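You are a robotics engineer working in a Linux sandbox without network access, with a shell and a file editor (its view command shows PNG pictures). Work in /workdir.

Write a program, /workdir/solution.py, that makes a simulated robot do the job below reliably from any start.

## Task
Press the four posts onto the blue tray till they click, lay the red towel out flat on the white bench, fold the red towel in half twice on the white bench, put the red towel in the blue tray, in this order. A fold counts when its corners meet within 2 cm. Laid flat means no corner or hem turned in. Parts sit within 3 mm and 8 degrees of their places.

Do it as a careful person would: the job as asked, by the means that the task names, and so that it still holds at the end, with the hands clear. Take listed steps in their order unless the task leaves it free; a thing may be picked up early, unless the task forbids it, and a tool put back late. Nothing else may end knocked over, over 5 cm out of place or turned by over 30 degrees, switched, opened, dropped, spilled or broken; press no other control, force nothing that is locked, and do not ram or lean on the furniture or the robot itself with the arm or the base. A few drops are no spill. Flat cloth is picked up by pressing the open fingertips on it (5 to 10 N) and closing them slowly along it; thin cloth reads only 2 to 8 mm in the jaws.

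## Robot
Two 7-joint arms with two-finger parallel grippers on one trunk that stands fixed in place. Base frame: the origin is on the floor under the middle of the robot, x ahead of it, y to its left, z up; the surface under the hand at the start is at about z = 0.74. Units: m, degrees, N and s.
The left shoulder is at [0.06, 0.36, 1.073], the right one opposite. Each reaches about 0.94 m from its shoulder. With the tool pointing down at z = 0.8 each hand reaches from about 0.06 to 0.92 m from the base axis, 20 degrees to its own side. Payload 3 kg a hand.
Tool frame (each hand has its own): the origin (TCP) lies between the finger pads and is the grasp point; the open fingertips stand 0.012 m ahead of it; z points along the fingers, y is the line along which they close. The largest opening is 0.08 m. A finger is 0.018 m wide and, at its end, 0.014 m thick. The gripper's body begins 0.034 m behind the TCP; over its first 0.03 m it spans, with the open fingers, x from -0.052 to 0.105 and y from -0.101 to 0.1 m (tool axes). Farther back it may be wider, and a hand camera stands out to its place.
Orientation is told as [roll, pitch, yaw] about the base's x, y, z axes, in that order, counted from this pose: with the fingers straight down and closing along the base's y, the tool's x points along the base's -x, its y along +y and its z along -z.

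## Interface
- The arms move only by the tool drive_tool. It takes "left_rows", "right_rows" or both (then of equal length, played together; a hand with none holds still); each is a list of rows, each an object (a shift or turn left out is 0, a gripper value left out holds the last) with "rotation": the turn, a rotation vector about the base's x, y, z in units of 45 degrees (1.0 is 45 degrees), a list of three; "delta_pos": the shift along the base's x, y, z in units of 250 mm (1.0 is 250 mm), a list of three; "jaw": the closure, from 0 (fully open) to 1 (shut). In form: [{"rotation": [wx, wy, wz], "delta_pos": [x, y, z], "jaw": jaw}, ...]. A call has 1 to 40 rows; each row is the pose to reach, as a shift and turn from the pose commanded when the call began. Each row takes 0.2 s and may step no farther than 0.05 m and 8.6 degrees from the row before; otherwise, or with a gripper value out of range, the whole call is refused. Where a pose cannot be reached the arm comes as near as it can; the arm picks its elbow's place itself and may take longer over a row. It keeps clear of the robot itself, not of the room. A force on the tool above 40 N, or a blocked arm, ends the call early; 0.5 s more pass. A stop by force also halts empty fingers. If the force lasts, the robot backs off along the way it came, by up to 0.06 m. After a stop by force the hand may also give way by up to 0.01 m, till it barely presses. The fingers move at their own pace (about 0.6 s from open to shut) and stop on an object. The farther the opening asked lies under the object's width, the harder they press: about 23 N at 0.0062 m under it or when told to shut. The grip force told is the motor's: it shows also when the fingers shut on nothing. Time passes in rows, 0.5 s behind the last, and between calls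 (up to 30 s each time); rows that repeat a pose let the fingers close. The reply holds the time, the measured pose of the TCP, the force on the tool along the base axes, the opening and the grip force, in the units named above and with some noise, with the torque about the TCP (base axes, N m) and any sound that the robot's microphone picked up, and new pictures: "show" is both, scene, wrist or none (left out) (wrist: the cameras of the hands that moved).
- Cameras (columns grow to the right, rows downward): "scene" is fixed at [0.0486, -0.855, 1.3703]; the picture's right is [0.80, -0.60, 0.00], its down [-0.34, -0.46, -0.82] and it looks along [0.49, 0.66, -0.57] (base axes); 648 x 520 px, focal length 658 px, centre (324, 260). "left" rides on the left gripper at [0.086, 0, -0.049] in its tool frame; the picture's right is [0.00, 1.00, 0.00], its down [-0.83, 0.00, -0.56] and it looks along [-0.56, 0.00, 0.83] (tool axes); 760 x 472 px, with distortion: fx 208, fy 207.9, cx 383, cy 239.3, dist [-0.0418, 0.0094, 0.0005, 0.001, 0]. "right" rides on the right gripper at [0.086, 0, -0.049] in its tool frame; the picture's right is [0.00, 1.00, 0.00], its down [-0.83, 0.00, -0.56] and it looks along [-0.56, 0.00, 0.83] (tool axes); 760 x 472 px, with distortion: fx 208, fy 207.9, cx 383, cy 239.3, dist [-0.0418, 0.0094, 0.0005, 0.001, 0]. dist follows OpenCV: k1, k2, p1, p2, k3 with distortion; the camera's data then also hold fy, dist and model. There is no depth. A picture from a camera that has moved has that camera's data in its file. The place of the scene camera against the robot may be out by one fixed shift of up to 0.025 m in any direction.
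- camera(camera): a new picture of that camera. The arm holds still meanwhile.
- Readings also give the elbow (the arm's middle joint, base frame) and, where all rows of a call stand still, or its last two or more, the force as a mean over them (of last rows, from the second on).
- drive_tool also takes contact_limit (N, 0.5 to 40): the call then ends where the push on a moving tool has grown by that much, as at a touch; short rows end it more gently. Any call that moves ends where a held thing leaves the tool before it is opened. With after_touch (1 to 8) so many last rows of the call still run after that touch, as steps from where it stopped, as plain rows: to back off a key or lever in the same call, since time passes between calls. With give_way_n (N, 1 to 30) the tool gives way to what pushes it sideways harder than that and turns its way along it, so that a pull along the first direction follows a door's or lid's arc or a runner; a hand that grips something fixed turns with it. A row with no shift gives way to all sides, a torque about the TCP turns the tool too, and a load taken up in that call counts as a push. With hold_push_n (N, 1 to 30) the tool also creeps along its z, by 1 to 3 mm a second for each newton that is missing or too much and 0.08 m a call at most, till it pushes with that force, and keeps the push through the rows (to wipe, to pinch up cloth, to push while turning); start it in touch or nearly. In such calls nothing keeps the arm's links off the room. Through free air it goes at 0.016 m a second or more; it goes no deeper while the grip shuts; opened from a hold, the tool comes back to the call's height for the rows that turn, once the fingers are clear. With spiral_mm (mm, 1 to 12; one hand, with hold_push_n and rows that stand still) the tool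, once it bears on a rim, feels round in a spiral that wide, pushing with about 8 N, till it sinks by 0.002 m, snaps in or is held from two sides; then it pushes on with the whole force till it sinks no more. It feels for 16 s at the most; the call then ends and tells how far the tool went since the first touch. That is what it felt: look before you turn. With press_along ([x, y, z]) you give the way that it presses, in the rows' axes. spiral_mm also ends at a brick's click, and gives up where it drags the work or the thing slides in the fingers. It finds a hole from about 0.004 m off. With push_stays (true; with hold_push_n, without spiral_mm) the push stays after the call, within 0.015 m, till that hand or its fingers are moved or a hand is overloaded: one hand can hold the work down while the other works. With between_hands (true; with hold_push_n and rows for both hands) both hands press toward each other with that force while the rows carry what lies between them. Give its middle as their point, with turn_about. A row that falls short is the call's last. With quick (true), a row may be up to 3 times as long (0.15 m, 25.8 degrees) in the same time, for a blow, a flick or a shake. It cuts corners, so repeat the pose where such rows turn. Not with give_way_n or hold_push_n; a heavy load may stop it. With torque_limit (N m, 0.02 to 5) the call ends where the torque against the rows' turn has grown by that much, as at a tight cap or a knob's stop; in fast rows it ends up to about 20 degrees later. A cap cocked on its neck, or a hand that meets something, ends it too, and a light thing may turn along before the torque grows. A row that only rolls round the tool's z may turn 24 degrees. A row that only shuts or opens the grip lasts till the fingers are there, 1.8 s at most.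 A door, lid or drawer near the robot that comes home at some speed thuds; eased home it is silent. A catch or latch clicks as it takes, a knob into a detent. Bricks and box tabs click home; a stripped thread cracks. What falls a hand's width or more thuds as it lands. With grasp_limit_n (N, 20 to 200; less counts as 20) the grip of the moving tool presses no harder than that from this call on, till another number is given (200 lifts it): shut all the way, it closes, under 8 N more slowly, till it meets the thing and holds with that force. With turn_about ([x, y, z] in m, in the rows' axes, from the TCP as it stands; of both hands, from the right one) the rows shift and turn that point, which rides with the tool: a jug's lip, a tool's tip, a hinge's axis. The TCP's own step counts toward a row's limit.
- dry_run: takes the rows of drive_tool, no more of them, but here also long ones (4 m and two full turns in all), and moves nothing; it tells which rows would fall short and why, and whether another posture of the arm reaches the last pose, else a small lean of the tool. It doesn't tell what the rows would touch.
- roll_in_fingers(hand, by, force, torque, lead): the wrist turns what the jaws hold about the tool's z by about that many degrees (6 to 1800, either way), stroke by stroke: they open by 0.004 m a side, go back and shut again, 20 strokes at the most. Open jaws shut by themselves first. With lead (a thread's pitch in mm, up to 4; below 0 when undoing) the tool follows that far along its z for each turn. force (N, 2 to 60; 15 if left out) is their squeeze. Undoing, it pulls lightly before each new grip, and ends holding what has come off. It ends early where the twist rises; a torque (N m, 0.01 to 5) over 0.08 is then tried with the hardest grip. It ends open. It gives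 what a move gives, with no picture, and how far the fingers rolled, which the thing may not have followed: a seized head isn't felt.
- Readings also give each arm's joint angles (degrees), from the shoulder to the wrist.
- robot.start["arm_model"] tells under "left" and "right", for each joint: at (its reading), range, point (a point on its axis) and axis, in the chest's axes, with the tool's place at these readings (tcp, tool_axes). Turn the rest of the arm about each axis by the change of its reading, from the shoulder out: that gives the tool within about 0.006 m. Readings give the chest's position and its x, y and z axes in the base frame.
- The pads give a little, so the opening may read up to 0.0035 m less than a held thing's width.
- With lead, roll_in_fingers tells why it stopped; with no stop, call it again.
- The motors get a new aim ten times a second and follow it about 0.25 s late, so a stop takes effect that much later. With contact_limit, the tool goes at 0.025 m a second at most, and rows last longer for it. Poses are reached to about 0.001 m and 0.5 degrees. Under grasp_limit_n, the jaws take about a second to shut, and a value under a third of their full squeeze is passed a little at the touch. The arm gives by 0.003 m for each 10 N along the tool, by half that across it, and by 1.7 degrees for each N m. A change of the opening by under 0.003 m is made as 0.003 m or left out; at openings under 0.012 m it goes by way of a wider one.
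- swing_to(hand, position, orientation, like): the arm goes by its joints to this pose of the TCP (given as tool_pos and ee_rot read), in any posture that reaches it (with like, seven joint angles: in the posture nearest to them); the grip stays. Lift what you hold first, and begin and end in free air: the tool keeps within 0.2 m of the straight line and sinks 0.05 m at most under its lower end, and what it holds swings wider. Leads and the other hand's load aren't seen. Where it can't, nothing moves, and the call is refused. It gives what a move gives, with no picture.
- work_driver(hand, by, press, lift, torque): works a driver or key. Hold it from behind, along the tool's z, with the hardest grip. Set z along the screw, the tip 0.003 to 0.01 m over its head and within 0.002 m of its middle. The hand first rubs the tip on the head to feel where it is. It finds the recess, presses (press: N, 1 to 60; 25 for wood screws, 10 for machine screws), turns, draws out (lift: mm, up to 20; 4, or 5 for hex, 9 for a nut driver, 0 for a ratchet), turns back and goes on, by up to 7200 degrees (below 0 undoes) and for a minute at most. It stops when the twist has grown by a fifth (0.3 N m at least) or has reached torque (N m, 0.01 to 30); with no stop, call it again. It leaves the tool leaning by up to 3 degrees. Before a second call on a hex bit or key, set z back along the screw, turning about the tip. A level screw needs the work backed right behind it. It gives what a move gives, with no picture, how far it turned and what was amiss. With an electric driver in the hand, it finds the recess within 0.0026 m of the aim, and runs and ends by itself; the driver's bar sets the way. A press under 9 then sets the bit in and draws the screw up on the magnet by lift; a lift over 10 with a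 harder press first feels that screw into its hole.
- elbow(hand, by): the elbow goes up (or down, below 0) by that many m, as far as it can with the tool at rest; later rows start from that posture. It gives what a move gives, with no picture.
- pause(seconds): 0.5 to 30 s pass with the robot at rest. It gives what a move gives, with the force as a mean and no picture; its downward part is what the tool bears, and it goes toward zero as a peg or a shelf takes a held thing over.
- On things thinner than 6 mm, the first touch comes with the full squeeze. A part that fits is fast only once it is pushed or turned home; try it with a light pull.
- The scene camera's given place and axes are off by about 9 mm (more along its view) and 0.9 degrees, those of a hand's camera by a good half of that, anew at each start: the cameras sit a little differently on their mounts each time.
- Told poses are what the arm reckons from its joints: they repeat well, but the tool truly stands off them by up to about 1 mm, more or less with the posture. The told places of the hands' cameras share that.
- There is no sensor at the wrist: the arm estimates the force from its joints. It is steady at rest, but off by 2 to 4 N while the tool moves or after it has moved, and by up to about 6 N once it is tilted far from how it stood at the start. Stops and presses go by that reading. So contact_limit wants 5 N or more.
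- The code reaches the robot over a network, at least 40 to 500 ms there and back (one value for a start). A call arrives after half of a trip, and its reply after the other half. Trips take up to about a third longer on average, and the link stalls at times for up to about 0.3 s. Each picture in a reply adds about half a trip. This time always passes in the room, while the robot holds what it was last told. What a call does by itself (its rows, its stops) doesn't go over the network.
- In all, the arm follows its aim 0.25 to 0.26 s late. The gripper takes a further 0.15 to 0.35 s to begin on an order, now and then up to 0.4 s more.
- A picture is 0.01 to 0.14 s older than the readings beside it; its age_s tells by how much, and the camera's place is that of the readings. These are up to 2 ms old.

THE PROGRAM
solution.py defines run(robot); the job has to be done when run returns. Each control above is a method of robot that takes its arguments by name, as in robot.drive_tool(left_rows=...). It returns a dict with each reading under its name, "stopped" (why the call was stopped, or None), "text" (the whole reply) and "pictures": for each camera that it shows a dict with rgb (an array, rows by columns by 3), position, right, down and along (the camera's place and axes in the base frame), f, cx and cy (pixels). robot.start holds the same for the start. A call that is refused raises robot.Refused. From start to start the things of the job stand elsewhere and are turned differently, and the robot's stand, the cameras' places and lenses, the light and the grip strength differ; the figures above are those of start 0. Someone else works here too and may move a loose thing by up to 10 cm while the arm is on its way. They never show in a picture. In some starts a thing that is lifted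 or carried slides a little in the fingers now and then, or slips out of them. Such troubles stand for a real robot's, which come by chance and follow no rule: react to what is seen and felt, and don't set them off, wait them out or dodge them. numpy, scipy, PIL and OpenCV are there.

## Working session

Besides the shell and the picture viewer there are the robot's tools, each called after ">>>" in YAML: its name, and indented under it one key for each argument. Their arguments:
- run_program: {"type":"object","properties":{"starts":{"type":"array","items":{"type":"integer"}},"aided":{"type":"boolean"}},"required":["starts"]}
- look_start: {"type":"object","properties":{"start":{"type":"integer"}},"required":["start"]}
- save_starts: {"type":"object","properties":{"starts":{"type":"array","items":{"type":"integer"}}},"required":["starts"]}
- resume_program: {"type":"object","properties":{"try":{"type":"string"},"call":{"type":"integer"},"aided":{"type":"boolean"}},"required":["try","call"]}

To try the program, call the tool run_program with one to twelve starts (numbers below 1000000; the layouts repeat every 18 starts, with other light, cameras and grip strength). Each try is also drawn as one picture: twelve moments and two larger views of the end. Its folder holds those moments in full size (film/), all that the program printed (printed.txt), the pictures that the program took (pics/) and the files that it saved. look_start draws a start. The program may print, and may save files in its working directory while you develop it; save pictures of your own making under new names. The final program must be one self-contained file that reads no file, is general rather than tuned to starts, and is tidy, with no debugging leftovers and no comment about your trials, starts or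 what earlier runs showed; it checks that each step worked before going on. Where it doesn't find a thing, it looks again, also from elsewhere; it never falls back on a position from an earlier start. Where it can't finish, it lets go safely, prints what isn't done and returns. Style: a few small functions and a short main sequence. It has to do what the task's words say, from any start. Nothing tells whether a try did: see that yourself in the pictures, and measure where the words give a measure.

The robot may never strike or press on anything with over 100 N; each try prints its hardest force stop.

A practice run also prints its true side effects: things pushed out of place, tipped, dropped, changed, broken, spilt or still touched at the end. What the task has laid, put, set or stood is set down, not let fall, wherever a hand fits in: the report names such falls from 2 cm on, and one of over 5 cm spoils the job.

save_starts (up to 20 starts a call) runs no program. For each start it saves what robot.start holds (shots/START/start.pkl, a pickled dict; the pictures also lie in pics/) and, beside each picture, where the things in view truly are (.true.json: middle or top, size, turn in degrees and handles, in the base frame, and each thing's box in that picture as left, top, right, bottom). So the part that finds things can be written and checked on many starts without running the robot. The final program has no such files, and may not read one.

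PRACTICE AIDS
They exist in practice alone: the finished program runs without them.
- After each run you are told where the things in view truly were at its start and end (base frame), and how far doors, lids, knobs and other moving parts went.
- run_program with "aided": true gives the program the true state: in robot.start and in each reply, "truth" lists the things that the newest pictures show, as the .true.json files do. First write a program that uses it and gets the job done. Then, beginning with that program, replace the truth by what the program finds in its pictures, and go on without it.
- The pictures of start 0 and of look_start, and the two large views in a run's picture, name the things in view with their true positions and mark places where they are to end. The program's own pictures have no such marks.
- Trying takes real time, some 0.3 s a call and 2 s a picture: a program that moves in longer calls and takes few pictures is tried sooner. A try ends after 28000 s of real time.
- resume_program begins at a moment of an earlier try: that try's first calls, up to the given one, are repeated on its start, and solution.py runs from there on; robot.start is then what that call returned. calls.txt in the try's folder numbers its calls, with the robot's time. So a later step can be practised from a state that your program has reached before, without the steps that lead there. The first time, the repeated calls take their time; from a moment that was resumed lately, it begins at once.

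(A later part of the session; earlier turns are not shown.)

```bash
cd /workdir; cat src/50_cloth.py src/60_towel.py
```

```text
# ---------------------------------------------------------------- handling cloth

PINCH_Z, HOVER = BENCH + 0.016, 0.11
# A pinch has the TCP at these places (outward, leftward) from a corner's tip as the jaws are open and shut. Its styles
# are the hand's turn from the outward direction, its added tilt and their cost.
# Fingers that start on the cloth take its top layer only; one that starts beside it scoops up all layers.
Pinch = namedtuple('Pinch', 'open shut opening styles')
ANY_PINCH = Pinch((-.02, 0), (-.02, 0), .04, [(flip + skew, 0, abs(skew) / 25) for flip in (0, 180) for skew in (0, -30, 30, -60, 60)])
TOP_PINCH = Pinch((-.02, 0), (-.02, 0), .04, [(180 + skew, tilt, abs(skew) / 30 - tilt / 30) for skew in (0, 25, -25, 45, -45) for tilt in (0, -15)])


def scoop(slant, depth=.05, aside=.012):
    """A pinch across the edge that faces so far from the outward direction: one finger holds the cloth, the other sweeps it in."""
    opening, side = depth + .006, np.sign(slant)
    ends = [spin(slant) @ [part * opening - depth, side * aside] for part in (.5, 0)]
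    turns = [slant + 90 * side] if side else [-90, 90]
    return Pinch(*ends, opening, [(turn, tilt, abs(tilt) / 25) for turn in turns for tilt in (0, -15, 15)])


def leaning(arm, spot, height, yaw):
    """A pose whose fingers lean outward where the arm is stretched, and inward where it is cramped."""
    reach = spot - arm.shoulder
    far, most = np.hypot(np.linalg.norm(reach), height - .1), 22 + 80 * height
    lean = 250 * (far - np.clip(far, .36, .68)) * unit(reach) @ heading(yaw)
    return np.array([*spot, PINCH_Z + height, yaw, -np.clip(lean, -most, most)])


def above(pose):
    """A pose to hover over a grip, drawn back along the fingers."""
    return raised(pose, HOVER) + [*(HOVER * np.tan(np.radians(pose[4])) * heading(pose[3])), 0, 0, 0]


# A station (x, y, height, facing) places the middle between the hands and turns the held edge to face a way.
# Steps (back, height) lead to the station at which the towel is let go.

def trailing(length):
    """Steps that let a hanging towel down, its free hem first, and draw it out flat."""
    return [(length + .075, length + .03), (length + .035, length - .015), (.045, .012), (0, .004)]


def doubling(length):
    """Steps that draw the lower half of a hanging towel out backward, and bring the held edge forward over it."""
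    return [(-.05, length + .02), (-.03, length - .01), (.06, length - .03), (.11, length - .065),
            (length / 2 + .04, length / 2 - .015), (.11, .095), (0, .006)]


def course(start, end, steps, drift):
    """The stations from a grip on the bench up, round and through the steps; the seventh is the first step."""
    lay = np.array([(*(end[:2] - back * heading(end[3])), height, end[3]) for back, height in steps])
    lifted = start + [drift, drift, 1, 0] * (lay[0] - start)
    return np.array([start + [0, 0, .04, 0], *np.linspace(lifted, lay[0], 6), *lay[1:]])


def carried(arm, grip, start, stations):
    """The poses of a hand that has a grip at one station and keeps it through others."""
    added = [0, 0, 0, 0, grip[4] - leaning(arm, grip[:2], 0, grip[3])[4]]
    return [leaning(arm, [x, y] + spin(facing - start[3]) @ (grip[:2] - start[:2]), height, grip[3] + facing - start[3]) + added
            for x, y, height, facing in stations]


def plan_together(choices):
    """From each arm's (ways, extra costs, opening), the cheapest plans on which the arms keep apart; or None."""
    plans = {}
    for arm, (ways, extra, opening) in choices.items():
        found = arm.plan(ways, extra, swing=False, opening=opening, alone=True, count=200)
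        plans[arm] = list({(way.tobytes(), *np.round(posture[:5] / 30)): (cost, posture, way)
                           for cost, posture, way in found[::-1]}.values())
        if not found:
            return None
    if len(plans) == 1:
        return {arm: min(plans[arm], key=lambda plan: plan[0])}
    paths = densify(np.array([[way[0], *way] for found in plans.values() for _, _, way in found]), .05, 15)
    bodies = []
    for (arm, found), own in zip(plans.items(), np.split(paths, [len(paths) - len(plans[arm])])):
        joints = [np.array([posture for _, posture, _ in found])]
        for poses in own.swapaxes(0, 1):
            joints.append(arm.inverse(poses, joints[-1])[0])
        centres, radii = arm.spheres(np.hstack(joints).reshape(-1, 7), .04)
        bodies.append(zip(found, centres.reshape(len(found), len(joints), -1, 3)))
    near = []  # DEV
    for (one, ours), (other, theirs) in sorted(itertools.product(*bodies), key=lambda both: both[0][0][0] + both[1][0][0]):
        if gap_between(ours, theirs, radii).min() > 0:
            return dict(zip(plans, (one, other)))
        g = gap_between(ours, theirs, radii); near.append((round(g.min(), 3), int(g.argmin()), len(g), round(one[0], 1), round(other[0], 1), one[2][1, 3:].round().tolist(), other[2][1, 3:].round().tolist()))  # DEV
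    log('TOO NEAR', near[0], max(near))  # DEV
    return None


class Hold:
    """One hand or two at the towel's rim, each with its pinch, and the course along which they are to carry it."""

    def __init__(self, cell, places, facing):
        self.cell = cell
        self.corners, self.pinches = ({arm: place[part] for arm, place in places.items()} for part in (0, 1))
        self.spots = {arm: corner.tip + spin(corner.outward) @ pinch.shut for arm, (corner, pinch) in places.items()}
        self.start = np.array([*np.mean(list(self.spots.values()), 0), 0, facing])
        self.stations = self.plans = self.grips = None

    def plan(self, stations):
        """Find postures in which the hands can go through the stations. Tells whether there are any."""
        self.stations, choices = stations, {}
        for arm, pinch in self.pinches.items():
            ways = []
            for turn, tilt, _ in pinch.styles:
                grip = leaning(arm, self.spots[arm], 0, self.corners[arm].outward + turn) + [0, 0, 0, 0, tilt]
                poses = carried(arm, grip, self.start, self.stations)
                ways.append([above(grip), grip, *poses, above(poses[-1])])
            choices[arm] = ways, [cost for _, _, cost in pinch.styles], pinch.opening
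        self.plans = plan_together(choices)
        log('HOLD', [a.name for a in self.spots], self.start, stations[-1], self.plans and np.array([p[0] for p in self.plans.values()]))  # DEV
        return self.plans is not None

    def hover(self):
        """Swing the hands over their places. Tells whether they got there."""
        for arm, plan in sorted(self.plans.items(), key=lambda item: -item[0].side):
            if arm.other not in self.plans:
                arm.other.park()
            if np.isinf(arm.rate_swings(plan[1][None])[0]):
                arm.park()
            if np.isinf(arm.rate_swings(plan[1][None])[0]) or arm.take_up([plan]) is None:
                return False
        return True

    def aim(self, arm, skew):
        """The grip on a hand's place as a close look shows it; None if the towel has been moved."""
        corner, pinch, planned = self.corners[arm], self.pinches[arm], self.plans[arm][2][1]
        seen = Outline(self.cell, arm.look(), corner.tip)
        if corner.blunt is not None:
            tip = (seen.corner_near(corner.tip, corner.outward, .03) or corner).tip
        else:
            tip, skew = seen.edge_near(corner.tip, corner.outward), 0
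        log('AIM', arm.name, skew, tip - corner.tip, np.linalg.norm(seen.rim - tip, axis=1).min())  # DEV
        if np.linalg.norm(seen.rim - tip, axis=1).min() > .015:
            return None
        self.corners[arm] = corner._replace(tip=tip)
        return np.array([*(tip + spin(corner.outward + skew) @ pinch.open), planned[2], planned[3] + skew, planned[4]])

    def work_jaws(self, arms, parts, **options):
        """Take the jaws through parts of their openings, each hand moving as its pinch asks."""
        rows = {}
        for arm in arms:
            pinch, turn = self.pinches[arm], arm.pose[3] - self.plans[arm][2][1, 3]
            way = spin(self.corners[arm].outward + turn) @ np.subtract(pinch.open, pinch.shut)
            rows[f'{arm.name}_rows'] = [{'jaw': float(1 - part * pinch.opening / MAX_OPENING),
                                         'delta_pos': [*((part - parts[0]) * way / .25).tolist(), 0.0]} for part in parts]
        return self.cell.call('drive_tool', **rows, **options)

    def shut(self, arms):
        """Press the fingertips down and close them slowly, going on where a snag stops them."""
        parts = [1] * 4 + [*np.linspace(1, .3, 7), 0, 0]
        for push in (7, 4, 3):
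            if not self.work_jaws(arms, parts, hold_push_n=push)['stopped']:
                break
            parts = [*np.linspace(max(arm.read('grip_width') / self.pinches[arm].opening for arm in arms), .3, 6), 0, 0]

    def holds(self, arm):
        return .0007 < arm.read('grip_width') < .02

    def take(self):
        """Press the open fingertips down and close them along the bench; a hand that misses tries again, turned a little."""
        waiting = list(self.plans)
        for skew in (0, 20, -20, 10) if self.hover() else ():
            grips = {arm: self.aim(arm, skew) for arm in waiting}
            if any(grip is None for grip in grips.values()):
                break
            self.work_jaws(grips, [1])
            self.cell.drive({arm: [raised(grip, .03), raised(grip, .006)] for arm, grip in grips.items()}, speed=.1)
            self.shut(grips)
            self.cell.drive({arm: [raised(arm.pose, .012)] for arm in grips}, speed=.06)
            log('PINCH', [a.name for a in grips], np.array([a.read('grip_width') for a in grips]))  # DEV
            waiting = [arm for arm in self.plans if not self.holds(arm)]
            if not waiting:
                self.settle_grips()
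                return True
            self.let_go(waiting, press=False)
        self.let_go([arm for arm in self.plans if arm not in waiting], press=False)
        return False

    def settle_grips(self, slack=.002):
        """Centre the grips on the first station, as far apart as the hands now stand."""
        span = np.linalg.norm(np.ptp([arm.pose[:2] for arm in self.plans], axis=0))
        self.grips = {arm: np.array([*(self.start[:2] + unit(self.spots[arm] - self.start[:2]) * (span - slack) / 2), *way[1, 2:]])
                      for arm, (_, _, way) in self.plans.items()}

    def follow(self, stations, speed=.16):
        """Move without setting the towel swinging, and go on to the end if it slips. Tells whether it is still held."""
        ways = {arm: carried(arm, grip, self.start, stations) for arm, grip in self.grips.items()}
        if self.cell.drive(ways, speed=speed, ease=5)['stopped']:
            self.cell.drive({arm: poses[-1:] for arm, poses in ways.items()}, speed=speed)
        return all(map(self.holds, ways))

    def stretch(self):
        """Draw the hanging towel taut between the hands."""
        left, right = self.cell.left, self.cell.right
        apart = right.pose[:2] + .58 * unit(left.pose[:2] - right.pose[:2])
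        left.move([[*apart, *left.pose[2:]]], speed=.025, contact_limit=7)
        self.settle_grips(.008)
        log('SPAN', np.linalg.norm(left.pose[:2] - right.pose[:2]))  # DEV

    def let_go(self, arms, press=True):
        """Open the jaws, if need be pressing lightly to smooth the pleat, and lift the hands off."""
        if arms:
            self.work_jaws(arms, *([[0] * 4 + [*np.linspace(.3, 1.1, 6)]] if press else [[.6]]), **({'hold_push_n': 4} if press else {}))
            self.cell.drive({arm: [raised(arm.pose, .035), above(arm.pose)] for arm in arms}, speed=.12)


# ---------------------------------------------------------------- the towel

HALF, QUARTER = np.array([TOWEL[1] / 2, TOWEL[0]]), np.array([TOWEL[0] / 2, TOWEL[1] / 2])
SQUARE = np.array(list(itertools.product(np.linspace(-.5, .5, 7), repeat=2)))
FLANKS = [(0, 42), (42, 0), (6, 48), (48, 6)]  # the square's points that the hands may take next


def look_at_towel(cell, spot, distance=.4):
    """The towel's whole outline: seen from over a spot, else from over the part in sight or from elsewhere."""
    others = [(cell.front + .27, cell.tray[1] + y) for y in (.45, .1, .7)]
    for _ in range(6):
        arm = cell.right if spot[1] < cell.tray[1] + .15 else cell.left
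        arm.other.park()
        view = arm.look_at(spot, distance, tilts=(25, 15, 0, -15))
        towel = Outline(cell, view) if view else None
        if towel and towel.area > .01 and not towel.cut.any() and np.linalg.norm(towel.middle - spot) < .15:
            towel_truth(cell, 'seen')  # DEV
            return towel
        if towel and towel.area > .003:
            spot, distance = towel.middle, min(distance + .05, .5)
        elif others:
            spot = others.pop(0)
    raise Unfinished('the towel was not found')


def strain(arm, spots, height=0):
    reach = np.hypot(np.linalg.norm(spots - arm.shoulder, axis=-1), max(height - .1, 0))
    return np.maximum((reach - .7) / .08, (.44 - reach) / .07).clip(0) ** 2


def handiest_end(hold, facing, size, steps):
    """The cost of the best place to lay the towel with a size (depth, width), facing a way, and the station there."""
    cell, turn = hold.cell, facing - hold.start[3]
    middles = level_grid(cell.front + np.arange(.1, .45, .015), cell.tray[1] + np.arange(.2, .8, .015))[..., :2].reshape(-1, 2)
    rim = middles[:, None] + (SQUARE * size) @ spin(facing).T
    room = np.min([cell.beside_tray(rim) - .1, cell.before_leaflet(rim, BENCH) - .055,
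                   2 * (rim[..., 0] - cell.front - .045), .5 * (cell.end - .2 - rim[..., 1])], axis=(0, 2))
    costs = (np.minimum(room, 0) / .025) ** 2 + (turn / 120) ** 2
    costs += np.min([strain(cell.left, rim[:, a]) + strain(cell.right, rim[:, b]) for a, b in FLANKS], 0)
    ends = middles + (size[0] / 2 - .015) * heading(facing)
    for arm, spot in hold.spots.items():
        hands = ends + spin(turn) @ (spot - hold.start[:2])
        costs += np.max([strain(arm, hands - back * heading(facing), height) for back, height in steps], 0) + strain(arm, spot)
    return costs.min() + np.linalg.norm(ends[costs.argmin()] - hold.start[:2]), np.array([*ends[costs.argmin()], 0, facing])


def best_hold(options, steps, tries, drift):
    """Of options (cost, end, hold), the cheapest hold that the arms can carry through; or None."""
    for _, end, hold in sorted(options, key=lambda option: option[0])[:tries]:
        if hold.plan(course(hold.start, end, steps, drift)):
            return hold
    return None


def two_handed(cell, pair, size, steps, behind=None):
    """Options for taking a pair of places (corner, pinch), one in each hand, and laying the towel down from them.
    The spot behind them, if there is one, is to stay behind."""
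    options = []
    for right, left in (pair, pair[::-1]):
        across = 90 + wrap(bearing(left[0].tip - right[0].tip) - 90)
        for side in (-90, 90) if abs(across - 90) < 125 else ():
            if behind is None or (left[0].tip - behind) @ heading(across + side) > 0:
                hold = Hold(cell, {cell.right: right, cell.left: left}, across + side)
                for final in range(0, 181, 15):
                    cost, end = handiest_end(hold, final + side, size, steps)
                    options.append((cost + ((final - 90) / 90) ** 2 + ((across - 90) / 120) ** 2, end, hold))
    return options


def hold_by_pair(cell, towel, least):
    """A hold on two corners that seem to end a long hem or, failing that, on two that lie opposite; or None."""
    ranked, steps = [], trailing(TOWEL[0] - .014)
    for pair in itertools.combinations(towel.corners, 2):
        poorer, better = sorted(pair, key=lambda corner: corner.merit)
        line = better.tip - poorer.tip
        span, merit = np.linalg.norm(line), poorer.merit + better.merit
        if 25 < abs(wrap(better.outward - bearing(line))) < 65 and .45 < span < .54 and better.merit > .5:
            ranked.append((2 + merit - 15 * abs(span - TOWEL[1]), pair))
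        elif span > least:
            ranked.append((.5 * merit + 5 * (span - .6), pair))
    log('PAIRS', [(round(m, 2), np.round([c.tip for c in p], 2).tolist()) for m, p in ranked])  # DEV
    return first(best_hold(two_handed(cell, [(corner, ANY_PINCH) for corner in pair], TOWEL, steps, towel.middle), steps, 4, .7)
                 for _, pair in sorted(ranked, key=lambda item: -item[0])[:3])


def hold_by_one(cell, towel, shunned):
    """A hold on the likeliest of the towel's own corners, or on any spot of its rim; or None."""
    spots = towel.rim[::len(towel.rim) // 8]
    corners = towel.corners + [Corner(spot, bearing(spot - towel.middle), 0, -1) for spot in spots]
    steps, size = trailing(.56), np.array([.58, .2])

    def promise(corner):
        tried = sum(np.linalg.norm(corner.tip - spot) < .04 for spot in shunned)
        return corner.merit + np.linalg.norm(corner.tip - towel.middle) - .5 * tried

    for corner in sorted(corners, key=promise, reverse=True):
        holds = [Hold(cell, {arm: (corner, ANY_PINCH)}, corner.outward) for arm in (cell.left, cell.right)]
        options = [(*handiest_end(hold, corner.outward + wrap(facing - corner.outward), size, steps), hold)
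                   for hold in holds for facing in (-105, -90, -75, 75, 90, 105)]
        hold = best_hold(options, steps, 4, .7)
        if hold:
            return hold
    return None


def spread_towel(cell, spot):
    """Lay the towel out flat. Hung by one corner it shows the opposite one; hung by these two, it shows the others."""
    shunned = []
    for attempt in range(9):
        towel = look_at_towel(cell, spot)
        corners = towel.as_rectangle(TOWEL, .022)
        if corners and max(corner.blunt for corner in corners) < .013:
            return towel
        hold = hold_by_pair(cell, towel, .54 - .015 * attempt) or hold_by_one(cell, towel, shunned)
        if hold is None:
            break
        spot = towel.middle
        if hold.take():
            if hold.follow(hold.stations[:7], .22) and len(hold.grips) == 2:
                hold.stretch()
            hold.follow(hold.stations[6:])
            hold.let_go(hold.grips)
            spot = hold.stations[-1, :2] - (.16 if len(hold.grips) == 2 else .28) * heading(hold.stations[-1, 3])
        else:
            shunned += [corner.tip for corner in hold.corners.values()]
    raise Unfinished('the towel could not be laid flat')


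def meet_corners(hold):
    """Bring each held corner down on the corner that lies below it, as its hand's camera shows that."""
    ways, end = {}, hold.stations[-1]
    for arm, grip in hold.grips.items():
        pose, outward = carried(arm, grip, hold.start, [end])[0], hold.corners[arm].outward + end[3] - hold.start[3]
        tip = -.85 * spin(outward) @ hold.pinches[arm].shut
        below = Outline(hold.cell, arm.look(), pose[:2]).corner_near(pose[:2] + tip, outward, .09)
        log('BELOW', arm.name, below and below.tip, below and below.tip - pose[:2] - tip, below and below.blunt)  # DEV
        if below:
            pose[:2] = below.tip - tip
        ways[arm] = [pose + [*(-.025 * heading(end[3])), .035, 0, 0], pose]
    towel_truth(hold.cell, 'below')  # DEV
    return not hold.cell.drive(ways, speed=.1, ease=4)['stopped']


def fold_towel(cell, towel, size, pinch):
    """Fold the towel across its length: hang it by a short side, lay its lower half and bring that side over."""
    folded, steps = np.array([size[1] / 2, size[0]]), doubling(size[1] - .014)
    for _ in range(3):
        corners = towel.as_rectangle(size, .035)
        hold = corners and best_hold([option for pair in (corners[:2], corners[2:]) for option in
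                                      two_handed(cell, [(corner, pinch) for corner in pair], folded, steps, towel.middle)], steps, 16, .7)
        if not hold:
            return None
        if hold.take():
            towel_truth(cell, 'taken')  # DEV
            held = hold.follow(hold.stations[:7], .22)
            scene(cell, 'hung')  # DEV
            held = hold.follow(hold.stations[6:-1], .14) and held and meet_corners(hold)
            for a in hold.grips: a.look()  # DEV
            towel_truth(cell, 'placed')  # DEV
            hold.let_go(hold.grips, press=pinch is TOP_PINCH)
            end = hold.stations[-1]
            towel = look_at_towel(cell, end[:2] - .45 * folded[0] * heading(end[3]), .3)
            return towel if held and towel.as_rectangle(folded, .035) else None
        towel = look_at_towel(cell, towel.middle)
    return None
```

```bash
cd /workdir; cat src/40_outline.py; cat dev/x_base.py dev/x8.py dev/m1.py
```

```text
# ---------------------------------------------------------------- seeing the towel

PIXEL = 0.0015
Corner = namedtuple('Corner', 'tip outward blunt merit')


class Outline:
    """The towel as a picture from a hand's camera shows it from above: its rim and the corners of that."""

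    def __init__(self, cell, view, near=None, z=BENCH + .004):
        self.origin = np.array([cell.front - .04, cell.tray[1] - .2])
        grid = level_grid(self.origin[0] + np.arange(0, BENCH_DEPTH + .04, PIXEL), np.arange(self.origin[1], cell.end, PIXEL), z)
        r, g, b = np.moveaxis(view.sample(grid), -1, 0) + .01
        pixels = view.pixels(grid)
        fingers = (pixels[..., 1] > 308) & (np.abs(pixels[..., 0] - view.lens[0, 2]) < 190)
        seen = (g > 1) & ~fingers & (view.eye[2] - z > .3 * np.linalg.norm(grid - view.eye, axis=-1))
        redness = cv2.GaussianBlur(np.log(r / g), (0, 0), 1)
        redness -= np.percentile(redness[seen & (b < 1.2 * r) & (g > .6 * np.median(g[seen]))], 30)
        cloth = (seen & (redness > .15) & (b > .72 * g) & (cell.before_leaflet(grid[..., :2], z) > 0)).astype(np.uint8)
        cloth = cv2.morphologyEx(cloth, cv2.MORPH_OPEN, np.ones((2, 2)), anchor=(0, 0), borderValue=0)
        cloth = cv2.morphologyEx(np.pad(cloth, 10), cv2.MORPH_CLOSE, cv2.getStructuringElement(cv2.MORPH_ELLIPSE, (17, 17)))
        rims = cv2.findContours(cloth[10:-10, 10:-10], cv2.RETR_EXTERNAL, cv2.CHAIN_APPROX_NONE)[0]
        if near is not None:
            rims = [rim for rim in rims if cv2.pointPolygonTest(rim, (near - self.origin)[::-1] / PIXEL, True) > -.06 / PIXEL]
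        rim = max(rims, key=cv2.contourArea, default=np.zeros((1, 1, 2), np.int32))
        inside = cv2.drawContours(np.zeros(seen.shape, np.uint8), [rim], 0, 1, cv2.FILLED)
        self.area, self.rim = cv2.contourArea(rim) * PIXEL ** 2, self.origin + PIXEL * rim[:, 0, ::-1]
        self.middle = self.origin + PIXEL * np.argwhere(inside).mean(0)
        self.cut = cv2.erode(seen.astype(np.uint8), np.ones((9, 9)))[rim[:, 0, 1], rim[:, 0, 0]] == 0
        slopes = np.gradient(cv2.GaussianBlur(np.clip(redness, 0, .6), (0, 0), 1.5))
        self.stripes = (slopes[0] + 1j * slopes[1]) * cv2.erode(inside, np.ones((9, 9)))
        self.corners = self.find_corners() if self.area > .001 else []

    def weave(self, spot):
        """Four times the stripes' direction near a spot, as a complex number that is longer the more they agree."""
        low = np.maximum(((spot - self.origin - .033) / PIXEL).astype(int), 0)
        slopes = self.stripes[low[0]:low[0] + 44, low[1]:low[1] + 44]
        return (np.abs(slopes) * np.exp(4j * np.angle(slopes))).sum() / (np.abs(slopes).sum() + 1e-6)

    def find_corners(self):
        """The rim's corners. Merit is near 1 for square ones along the stripes, as the towel's own are if they lie free."""
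        closed = np.vstack([self.rim, self.rim[:1]])
        lengths = np.r_[0, np.cumsum(np.linalg.norm(np.diff(closed, axis=0), axis=1))]
        rim = np.column_stack([np.interp(np.arange(0, lengths[-1], .002), lengths, part) for part in closed.T])
        ahead, behind = (np.roll(rim, shift, 0) - rim for shift in (-18, 18))
        angles = (bearing(behind.T) - bearing(ahead.T)) % 360
        corners = []
        for k in np.flatnonzero((angles < 130) & (angles == minimum_filter1d(angles, 31, mode='wrap'))):
            sides = [np.take(rim, k + way * np.arange(5, 24), 0, mode='wrap') for way in (1, -1)]
            ways = [unit(side[-6:].mean(0) - side[:6].mean(0)) for side in sides]
            meeting = np.linalg.lstsq(np.column_stack([ways[0], -ways[1]]), sides[1].mean(0) - sides[0].mean(0), rcond=None)[0]
            tip = sides[0].mean(0) + meeting[0] * ways[0]
            blunt = np.linalg.norm(tip - rim[k])
            outward, angle = bearing(-ways[0] - ways[1]), abs(wrap(bearing(ways[1]) - bearing(ways[0])))
            weave = -(self.weave(rim[k] - .04 * heading(outward)) * np.exp(-4j * np.radians(outward))).real
            if not self.cut[np.linalg.norm(self.rim - rim[k], axis=1) < .02].any():
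                merit = max(0, .5 + 1.3 * weave - max(abs(angle - 83) - 12, 0) / 50 - 25 * max(blunt - .005, 0))
                corners.append(Corner(rim[k] + (tip - rim[k]) * min(1, .005 / (blunt + 1e-6)), outward, blunt, merit))
        return corners

    def corner_near(self, spot, outward, within):
        """The corner nearest to a spot that points about that way; or None."""
        fitting = [corner for corner in self.corners
                   if np.linalg.norm(corner.tip - spot) < within and abs(wrap(corner.outward - outward)) < 40]
        return min(fitting, key=lambda corner: np.linalg.norm(corner.tip - spot), default=None)

    def edge_near(self, spot, outward):
        """Where the rim crosses the line that runs outward through a spot near it."""
        out, aside = ((self.rim - spot) @ spin(outward)).T
        close = (np.abs(out) < .025) & (np.abs(aside) < .025) & ~self.cut
        return spot + np.median(out[close]) * heading(outward) if close.any() else spot

    def as_rectangle(self, size, slack):
        """The four corners, counterclockwise from a short side on, if the towel lies as a rectangle of this size."""
        middle, length, width, yaw = box_round(self.rim)
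        corners = [self.corner_near(middle + spin(yaw) @ (signs * [length, width] / 2), yaw + bearing(signs), .06)
                   for signs in np.array([(1, -1), (1, 1), (-1, 1), (-1, -1)])]
        if None in corners:
            return None
        tips = np.array([corner.tip for corner in corners])
        sides = np.linalg.norm(np.roll(tips, -1, 0) - tips, axis=1)
        log('RECT', sides, self.area / np.prod(size), np.array([c.blunt for c in corners]))  # DEV
        return corners if np.abs(sides - np.tile(size, 2)).max() < slack and self.area > (1 - 4 * slack) * np.prod(size) else None


def truth_cell(robot, st):
    import json
    s = pickle.load(open(f'/workdir/shots/{st % 18}/start.pkl', 'rb'))
    if 'arm_model' not in robot.start:
        robot.start['arm_model'] = s['arm_model']; robot.start.setdefault('chest position', s['chest position'])
    cell = Cell(robot)
    T = {t['name']: t for c in ('scene', 'left', 'right') for t in json.load(open(f'/workdir/shots/{st % 18}/pics/000_{c}.true.json'))['things']}
    cell.tray = np.array([*T['blue tray']['centre'][:2], T['blue tray']['yaw']])
    cell.front, cell.end = T['white bench']['top'][0] - .338, T['white bench']['top'][1] + .615
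    for a in (cell.left, cell.right): a.yaw = a.read('ee_rot')[2]
    return cell
def towel_truth(cell, tag=''):
    for t in cell.readings.get('truth') or []:
        if t['name'] == 'red towel':
            c = np.array(t['own_corners']); d = lambda i, j: round(float(np.linalg.norm((c[i] - c[j])[:2])) * 1000)
            log('TOWEL', tag, c, t.get('lies_open'), t.get('top_z'), {f'{i}{j}': d(i, j) for i, j in itertools.combinations(range(4), 2) if d(i, j) < 100 and abs(c[i,2]-c[j,2]) < .1}); cell.mid = np.array(t['centre'][:2]); return c
def scene(cell, tag=''):
    p = cell.call('camera', camera='scene')['pictures']['scene']; keep('scene', (p, cell.readings.get('truth'), np.zeros(6), np.zeros(5))); return towel_truth(cell, tag)
def pop():
    L = open('/workdir/dev/queue').read().split('\n'); open('/workdir/dev/queue', 'w').write('\n'.join(L[1:])); log('VARIANT', L[0]); return eval(L[0])
def run(robot):
    try: experiment(robot)
    except Exception: log(traceback.format_exc()); print('FAILED')
def setup(robot):
    cell = truth_cell(robot, 1); cell.fitted = [0, 1, 2, 3]; cell.leaflet = np.array([.825, -.185, 2])
    cell.left.mount = pickle.load(open('/workdir/runs/010_start1/p028_left.pkl', 'rb'))[2]; cell.right.mount = pickle.load(open('/workdir/runs/010_start1/p019_right.pkl', 'rb'))[2]
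    return cell
def setup(robot):
    cell = truth_cell(robot, 1); cell.fitted = [0, 1, 2, 3]; cell.leaflet = np.array([.825, -.185, 2])
    cell.left.mount = pickle.load(open('/workdir/runs/010_start1/p028_left.pkl', 'rb'))[2]; cell.right.mount = pickle.load(open('/workdir/runs/010_start1/p019_right.pkl', 'rb'))[2]
    return cell
def truth(cell, tag, pic=False):
    if pic: return scene(cell, tag)
    cell.call('camera', camera='scene'); return towel_truth(cell, tag)
def experiment(robot):
    cell = setup(robot); f, k = pop(); f(cell, **k)
def looks(hold, tag):
    for a in hold.plans: a.look()
    return towel_truth(hold.cell, tag)
def over(cell, size, facing, depth=.05, aside=.012, gap=.008, path=None, sweep=.06, low=.03, then=None):
    towel_truth(cell); towel = look_at_towel(cell, cell.mid, .35 if size is HALF else .45); k = towel.as_rectangle(size, .035)
    pair = max((k[:2], k[2:]), key=lambda p: (p[0].tip + p[1].tip) @ heading(facing)); facing = bearing(pair[1].tip - pair[0].tip) - 90
    places = [(pair[0]._replace(outward=facing - 45), scoop(45, depth, aside)), (pair[1]._replace(outward=facing + 45), scoop(-45, depth, aside))]
    places.sort(key=lambda p: p[0].tip[1] + .5 * p[0].tip[0])
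    hold = Hold(cell, dict(zip((cell.right, cell.left), places)), facing); L = size[1]; R = L / 2 - depth
    def st(ahead, h): return [*(hold.start[:2] - ahead * heading(facing)), h, facing]
    S = np.array([st(0, .03), *[st(*p) for p in path[:-1]], st(path[-1], gap), st(path[-1] + sweep, gap)])
    assert hold.plan(S) and hold.take()
    towel_truth(cell, 'taken'); hold.follow(S[:2], .14); truth(cell, 'up'); hold.follow(S[2:-2], .14)
    ways = {}; shifts = []
    for arm, grip in hold.grips.items():
        pose = carried(arm, grip, hold.start, S[-2:-1])[0]; side = np.sign((pose[:2] - S[-2, :2]) @ heading(facing + 90)) * heading(facing + 90)
        want = pose[:2] - depth * heading(facing) + aside * side
        o = Outline(cell, arm.look(), pose[:2]); b = o.corner_near(want, bearing(side - heading(facing)), .09)
        log('BELOW', arm.name, b and b.tip, b and b.tip - want, 'length', np.ptp(o.rim @ heading(facing)))
        shifts.append(b.tip - want if b else np.zeros(2)); ways[arm] = [pose]
    towel_truth(cell, 'near')
    for (arm, (pose,)), s in zip(ways.items(), shifts): pose[:2] += spin(facing) @ [s @ heading(facing), shifts[0] @ heading(facing + 90)]
    cell.drive({a: [p + [*(.02 * heading(facing)), .025, 0, 0], p] for a, (p,) in ways.items()}, speed=.1, ease=3); looks(hold, 'down')
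    cell.drive({a: [a.pose, a.pose, a.pose - [*(sweep * heading(facing)), 0, 0, 0]] for a in ways}, speed=.06, opening=low)
    cell.drive({a: [raised(a.pose, .035), raised(a.pose, .08) + [*(sweep * .7 * heading(facing)), 0, 0, 0]] for a in ways}, speed=.12); looks(hold, 'away')
    towel = look_at_towel(cell, S[-3, :2], .33)
    if then: then(cell, towel, facing)
def carry(cell, towel, facing, steps=((.30, .155), (.24, .10), (.16, .05), (.05, .035), (0, .012))):
    middle, length, width, yaw = box_round(towel.rim); out = facing + wrap(2 * (yaw + 90 - facing)) / 2
    edge = Corner(middle + width / 2 * heading(out), out, None, 0); into = cell.tray[2] - 180
    hold = Hold(cell, {cell.right: (edge, scoop(0))}, out); end = np.array([*(cell.tray[:2] + .0375 * heading(into)), 0, out + wrap(into - out)])
    assert hold.plan(course(hold.start, end, steps, .3)) and hold.take()
    looks(hold, 'taken'); hold.follow(hold.stations[:7], .15); scene(cell, 'hung'); looks(hold, 'hung'); hold.follow(hold.stations[6:], .12); looks(hold, 'down'); hold.let_go(hold.grips)
    cell.right.park(); cell.right.look_at(cell.tray[:2], .3); scene(cell, 'end')
def drag(cell, facing=0, depth=.04, lift=.03, axle=.09):
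    towel_truth(cell); towel = look_at_towel(cell, cell.mid, .33)
    middle, length, width, yaw = box_round(towel.rim); out = facing + wrap(2 * (yaw + 90 - facing)) / 2
    edge = Corner(middle + width / 2 * heading(out), out, None, 0); into = out + wrap(cell.tray[2] - 180 - out)
    hold = Hold(cell, {cell.right: (edge, scoop(0, depth))}, out)
    a0 = hold.start[:2] - axle * heading(out); stage = cell.tray[:2] - (.125 + .03 + depth) * heading(into); a1 = stage - axle * heading(into)
    S = [[*(a0 + (a1 - a0) * u + axle * heading(out + (into - out) * u)), .008, out + (into - out) * u] for u in np.linspace(0, 1, 7)]
    end = cell.tray[:2] + (.0875 - depth) * heading(into)
    S = np.array(S + [[*(stage + .02 * heading(into)), lift, into], [*(stage + .12 * heading(into)), lift, into], [*(end - .03 * heading(into)), .02, into], [*end, .01, into]])
    assert hold.plan(S) and hold.take()
    scene(cell, 'taken'); hold.follow(S[:7], .1); scene(cell, 'staged'); hold.follow(S[7:9], .08); scene(cell, 'rim'); hold.follow(S[9:], .08); scene(cell, 'down'); hold.let_go(hold.grips)
    cell.right.park(); cell.right.look_at(cell.tray[:2], .3); towel_truth(cell, 'end')
def slide(cell, arm, a, b, turn, yaws, force=5, opening=.08, z=.004):
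    ways = [[above(g), g, h, above(h)] for y in yaws for g, h in [(np.array([*a, PINCH_Z + z, y, 0]), np.array([*b, PINCH_Z + z, y + turn, 0]))]]
    arm.other.park(); way = arm.swing(ways, opening=opening)
    cell.drive({arm: [raised(way[1], .03), raised(way[1], .008)]}, speed=.12, opening=opening)
    arm.set_jaws([opening] * 5, hold_push_n=force); z = arm.pose[2]; scene(cell, 'pressed')
    cell.drive({arm: [[*way[2, :2], z, *way[2, 3:]]]}, speed=.06, hold_push_n=force); scene(cell, 'slid')
    cell.drive({arm: [raised(arm.pose, .03), way[3]]}, speed=.12)
def drag2(cell, facing=0, depth=.03, lift=.025, short=False):
    towel_truth(cell); towel = look_at_towel(cell, cell.mid, .33)
    middle, length, width, yaw = box_round(towel.rim); out = facing + wrap(2 * (yaw + 90 * (not short) - facing)) / 2; into = out + wrap(cell.tray[2] - 180 - out); deep = length if short else width
    stage = cell.tray[:2] - (.125 + .06 + deep / 2) * heading(into)
    slide(cell, cell.right, middle, stage, into - out, [yaw + 90, yaw - 90])
    towel = look_at_towel(cell, stage, .33); middle, length, width, yaw = box_round(towel.rim); out = into + wrap(2 * (yaw + 90 * (not short) - into)) / 2; log('STAGED', middle - stage, out - into, length, width)
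    edge = Corner(middle + deep / 2 * heading(out), out, None, 0)
    hold = Hold(cell, {cell.right: (edge, scoop(0, depth))}, out); rim = cell.tray[:2] - (.125 + depth) * heading(into)
    end = cell.tray[:2] + (.0875 - depth) * heading(into)
    S = np.array([hold.start + [0, 0, .008, 0], [*(rim - .02 * heading(into)), lift, into], [*(rim + .08 * heading(into)), lift, into], [*(end - .05 * heading(into)), .015, into], [*end, .01, into]])
    assert hold.plan(S) and hold.take()
    scene(cell, 'taken'); hold.follow(S[:2], .08); scene(cell, 'staged'); hold.follow(S[2:3], .08); scene(cell, 'rim'); hold.follow(S[3:], .08); truth(cell, 'down'); hold.let_go(hold.grips)
    cell.right.park(); cell.right.look_at(cell.tray[:2], .3); towel_truth(cell, 'end')
def drag3(cell, depth=.055, lift=.022, short=False, bias=0., aim=None):
    towel_truth(cell); into = cell.tray[2] - 180; towel = look_at_towel(cell, cell.mid, .33)
    middle, length, width, yaw = box_round(towel.rim); out = into + wrap(2 * (yaw + 90 * (not short) - into)) / 2; deep = length if short else width
    edge = Corner(middle + deep / 2 * heading(out) + bias * heading(out + 90), out, None, 0)
    hold = Hold(cell, {cell.right: (edge, scoop(0, depth))}, out); rim = cell.tray[:2] - (.125 + depth) * heading(into) + bias * heading(into + 90)
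    end = cell.tray[:2] + (.105 - depth) * heading(into) + bias * heading(into + 90)
    S = np.array([hold.start + [0, 0, .008, 0], [*(rim + .0 * heading(into)), lift, into], [*(rim + .1 * heading(into)), lift, into], [*(end - .07 * heading(into)), .012, into], [*end, .009, into]])
    assert hold.plan(S) and hold.take()
    cell.right.set_jaws([0, 0, 0], grasp_limit_n=40); log('GRIP', cell.right.read('grip_width'), cell.right.read('grip_force'))
    scene(cell, 'taken'); hold.follow(S[:2], .08); scene(cell, 'staged'); hold.follow(S[2:3], .08); scene(cell, 'rim'); hold.follow(S[3:], .08); truth(cell, 'down'); cell.right.look(); hold.let_go(hold.grips)
    cell.right.look(); cell.right.park(); cell.right.look_at(cell.tray[:2], .3); towel_truth(cell, 'end')
def drag4(cell, inset=.02, opening=.065, lift=.03):
    c = towel_truth(cell); into = cell.tray[2] - 180; towel = look_at_towel(cell, cell.mid, .33); arm = cell.right
    def heart(towel): return max(towel.as_rectangle(QUARTER, .035), key=lambda k: np.linalg.norm(k.tip - towel_truth(cell)[:, :2].mean(0)))
    middle, length, width, yaw = box_round(towel.rim); k = heart(towel); turn = wrap(into - bearing(k.tip - middle))
    stage = cell.tray[:2] - (.125 + .03 + .153) * heading(into)
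    slide(cell, arm, middle, stage, 1.1 * turn, [yaw + 90, yaw - 90])
    towel = look_at_towel(cell, stage, .33); middle, length, width, yaw = box_round(towel.rim); k = heart(towel); out = into + wrap(bearing(k.tip - middle) - into); log('STAGED', middle - stage, out - into, length, width)
    side = np.sign(wrap(2 * (yaw - out)))   # the short edge's end trails on this side
    hold = Hold(cell, {arm: (k, Pinch((-inset, 0), (-inset, 0), opening, [(180, 0, 0), (0, 0, .1), (180, 15, .5), (0, 15, .5)]))}, out)
    def st(inside, aside, h): return [*(cell.tray[:2] + spin(into) @ [inside - .125 - inset, -side * aside]), h, into]
    S = np.array([hold.start + [0, 0, .012, 0], st(-.005, .0, lift), st(.07, .02, lift), st(.11, .02, .022), st(.18, -.02, .022), st(.22, -.02, lift), st(.278, 0, lift), st(.278, 0, .02)])
    assert hold.plan(S) and hold.take()
    scene(cell, 'taken'); hold.follow(S[:4], .08); scene(cell, 'staged'); hold.follow(S[4:6], .08); scene(cell, 'rim'); hold.follow(S[6:], .08); truth(cell, 'down'); hold.let_go(hold.grips, press=False)
    arm.look_at(cell.tray[:2], .3); towel_truth(cell, 'in')
    y = into + 35 * side; slide(cell, arm, cell.tray[:2], cell.tray[:2], 60 * side, [y + 90, y - 90], z=.008)
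    arm.look_at(cell.tray[:2], .3); towel_truth(cell, 'end')
def experiment(robot):
    cell = Cell(robot)
    survey(cell)
    fit_posts(cell); log('STAGE posts done', cell.readings['time_s'])
    spot = cell.heap.data.mean(0) if cell.heap else np.array([cell.front + .27, cell.tray[1] + .45])
    cell.heap, cell.loose = None, []
    cell.left.park()
    cell.end = find_end(cell, cell.left.look())
    towel = spread_towel(cell, spot); log('STAGE flat', cell.readings['time_s'])
    towel = fold_towel(cell, towel, TOWEL, TOP_PINCH); log('STAGE fold1', bool(towel), cell.readings['time_s'])
```

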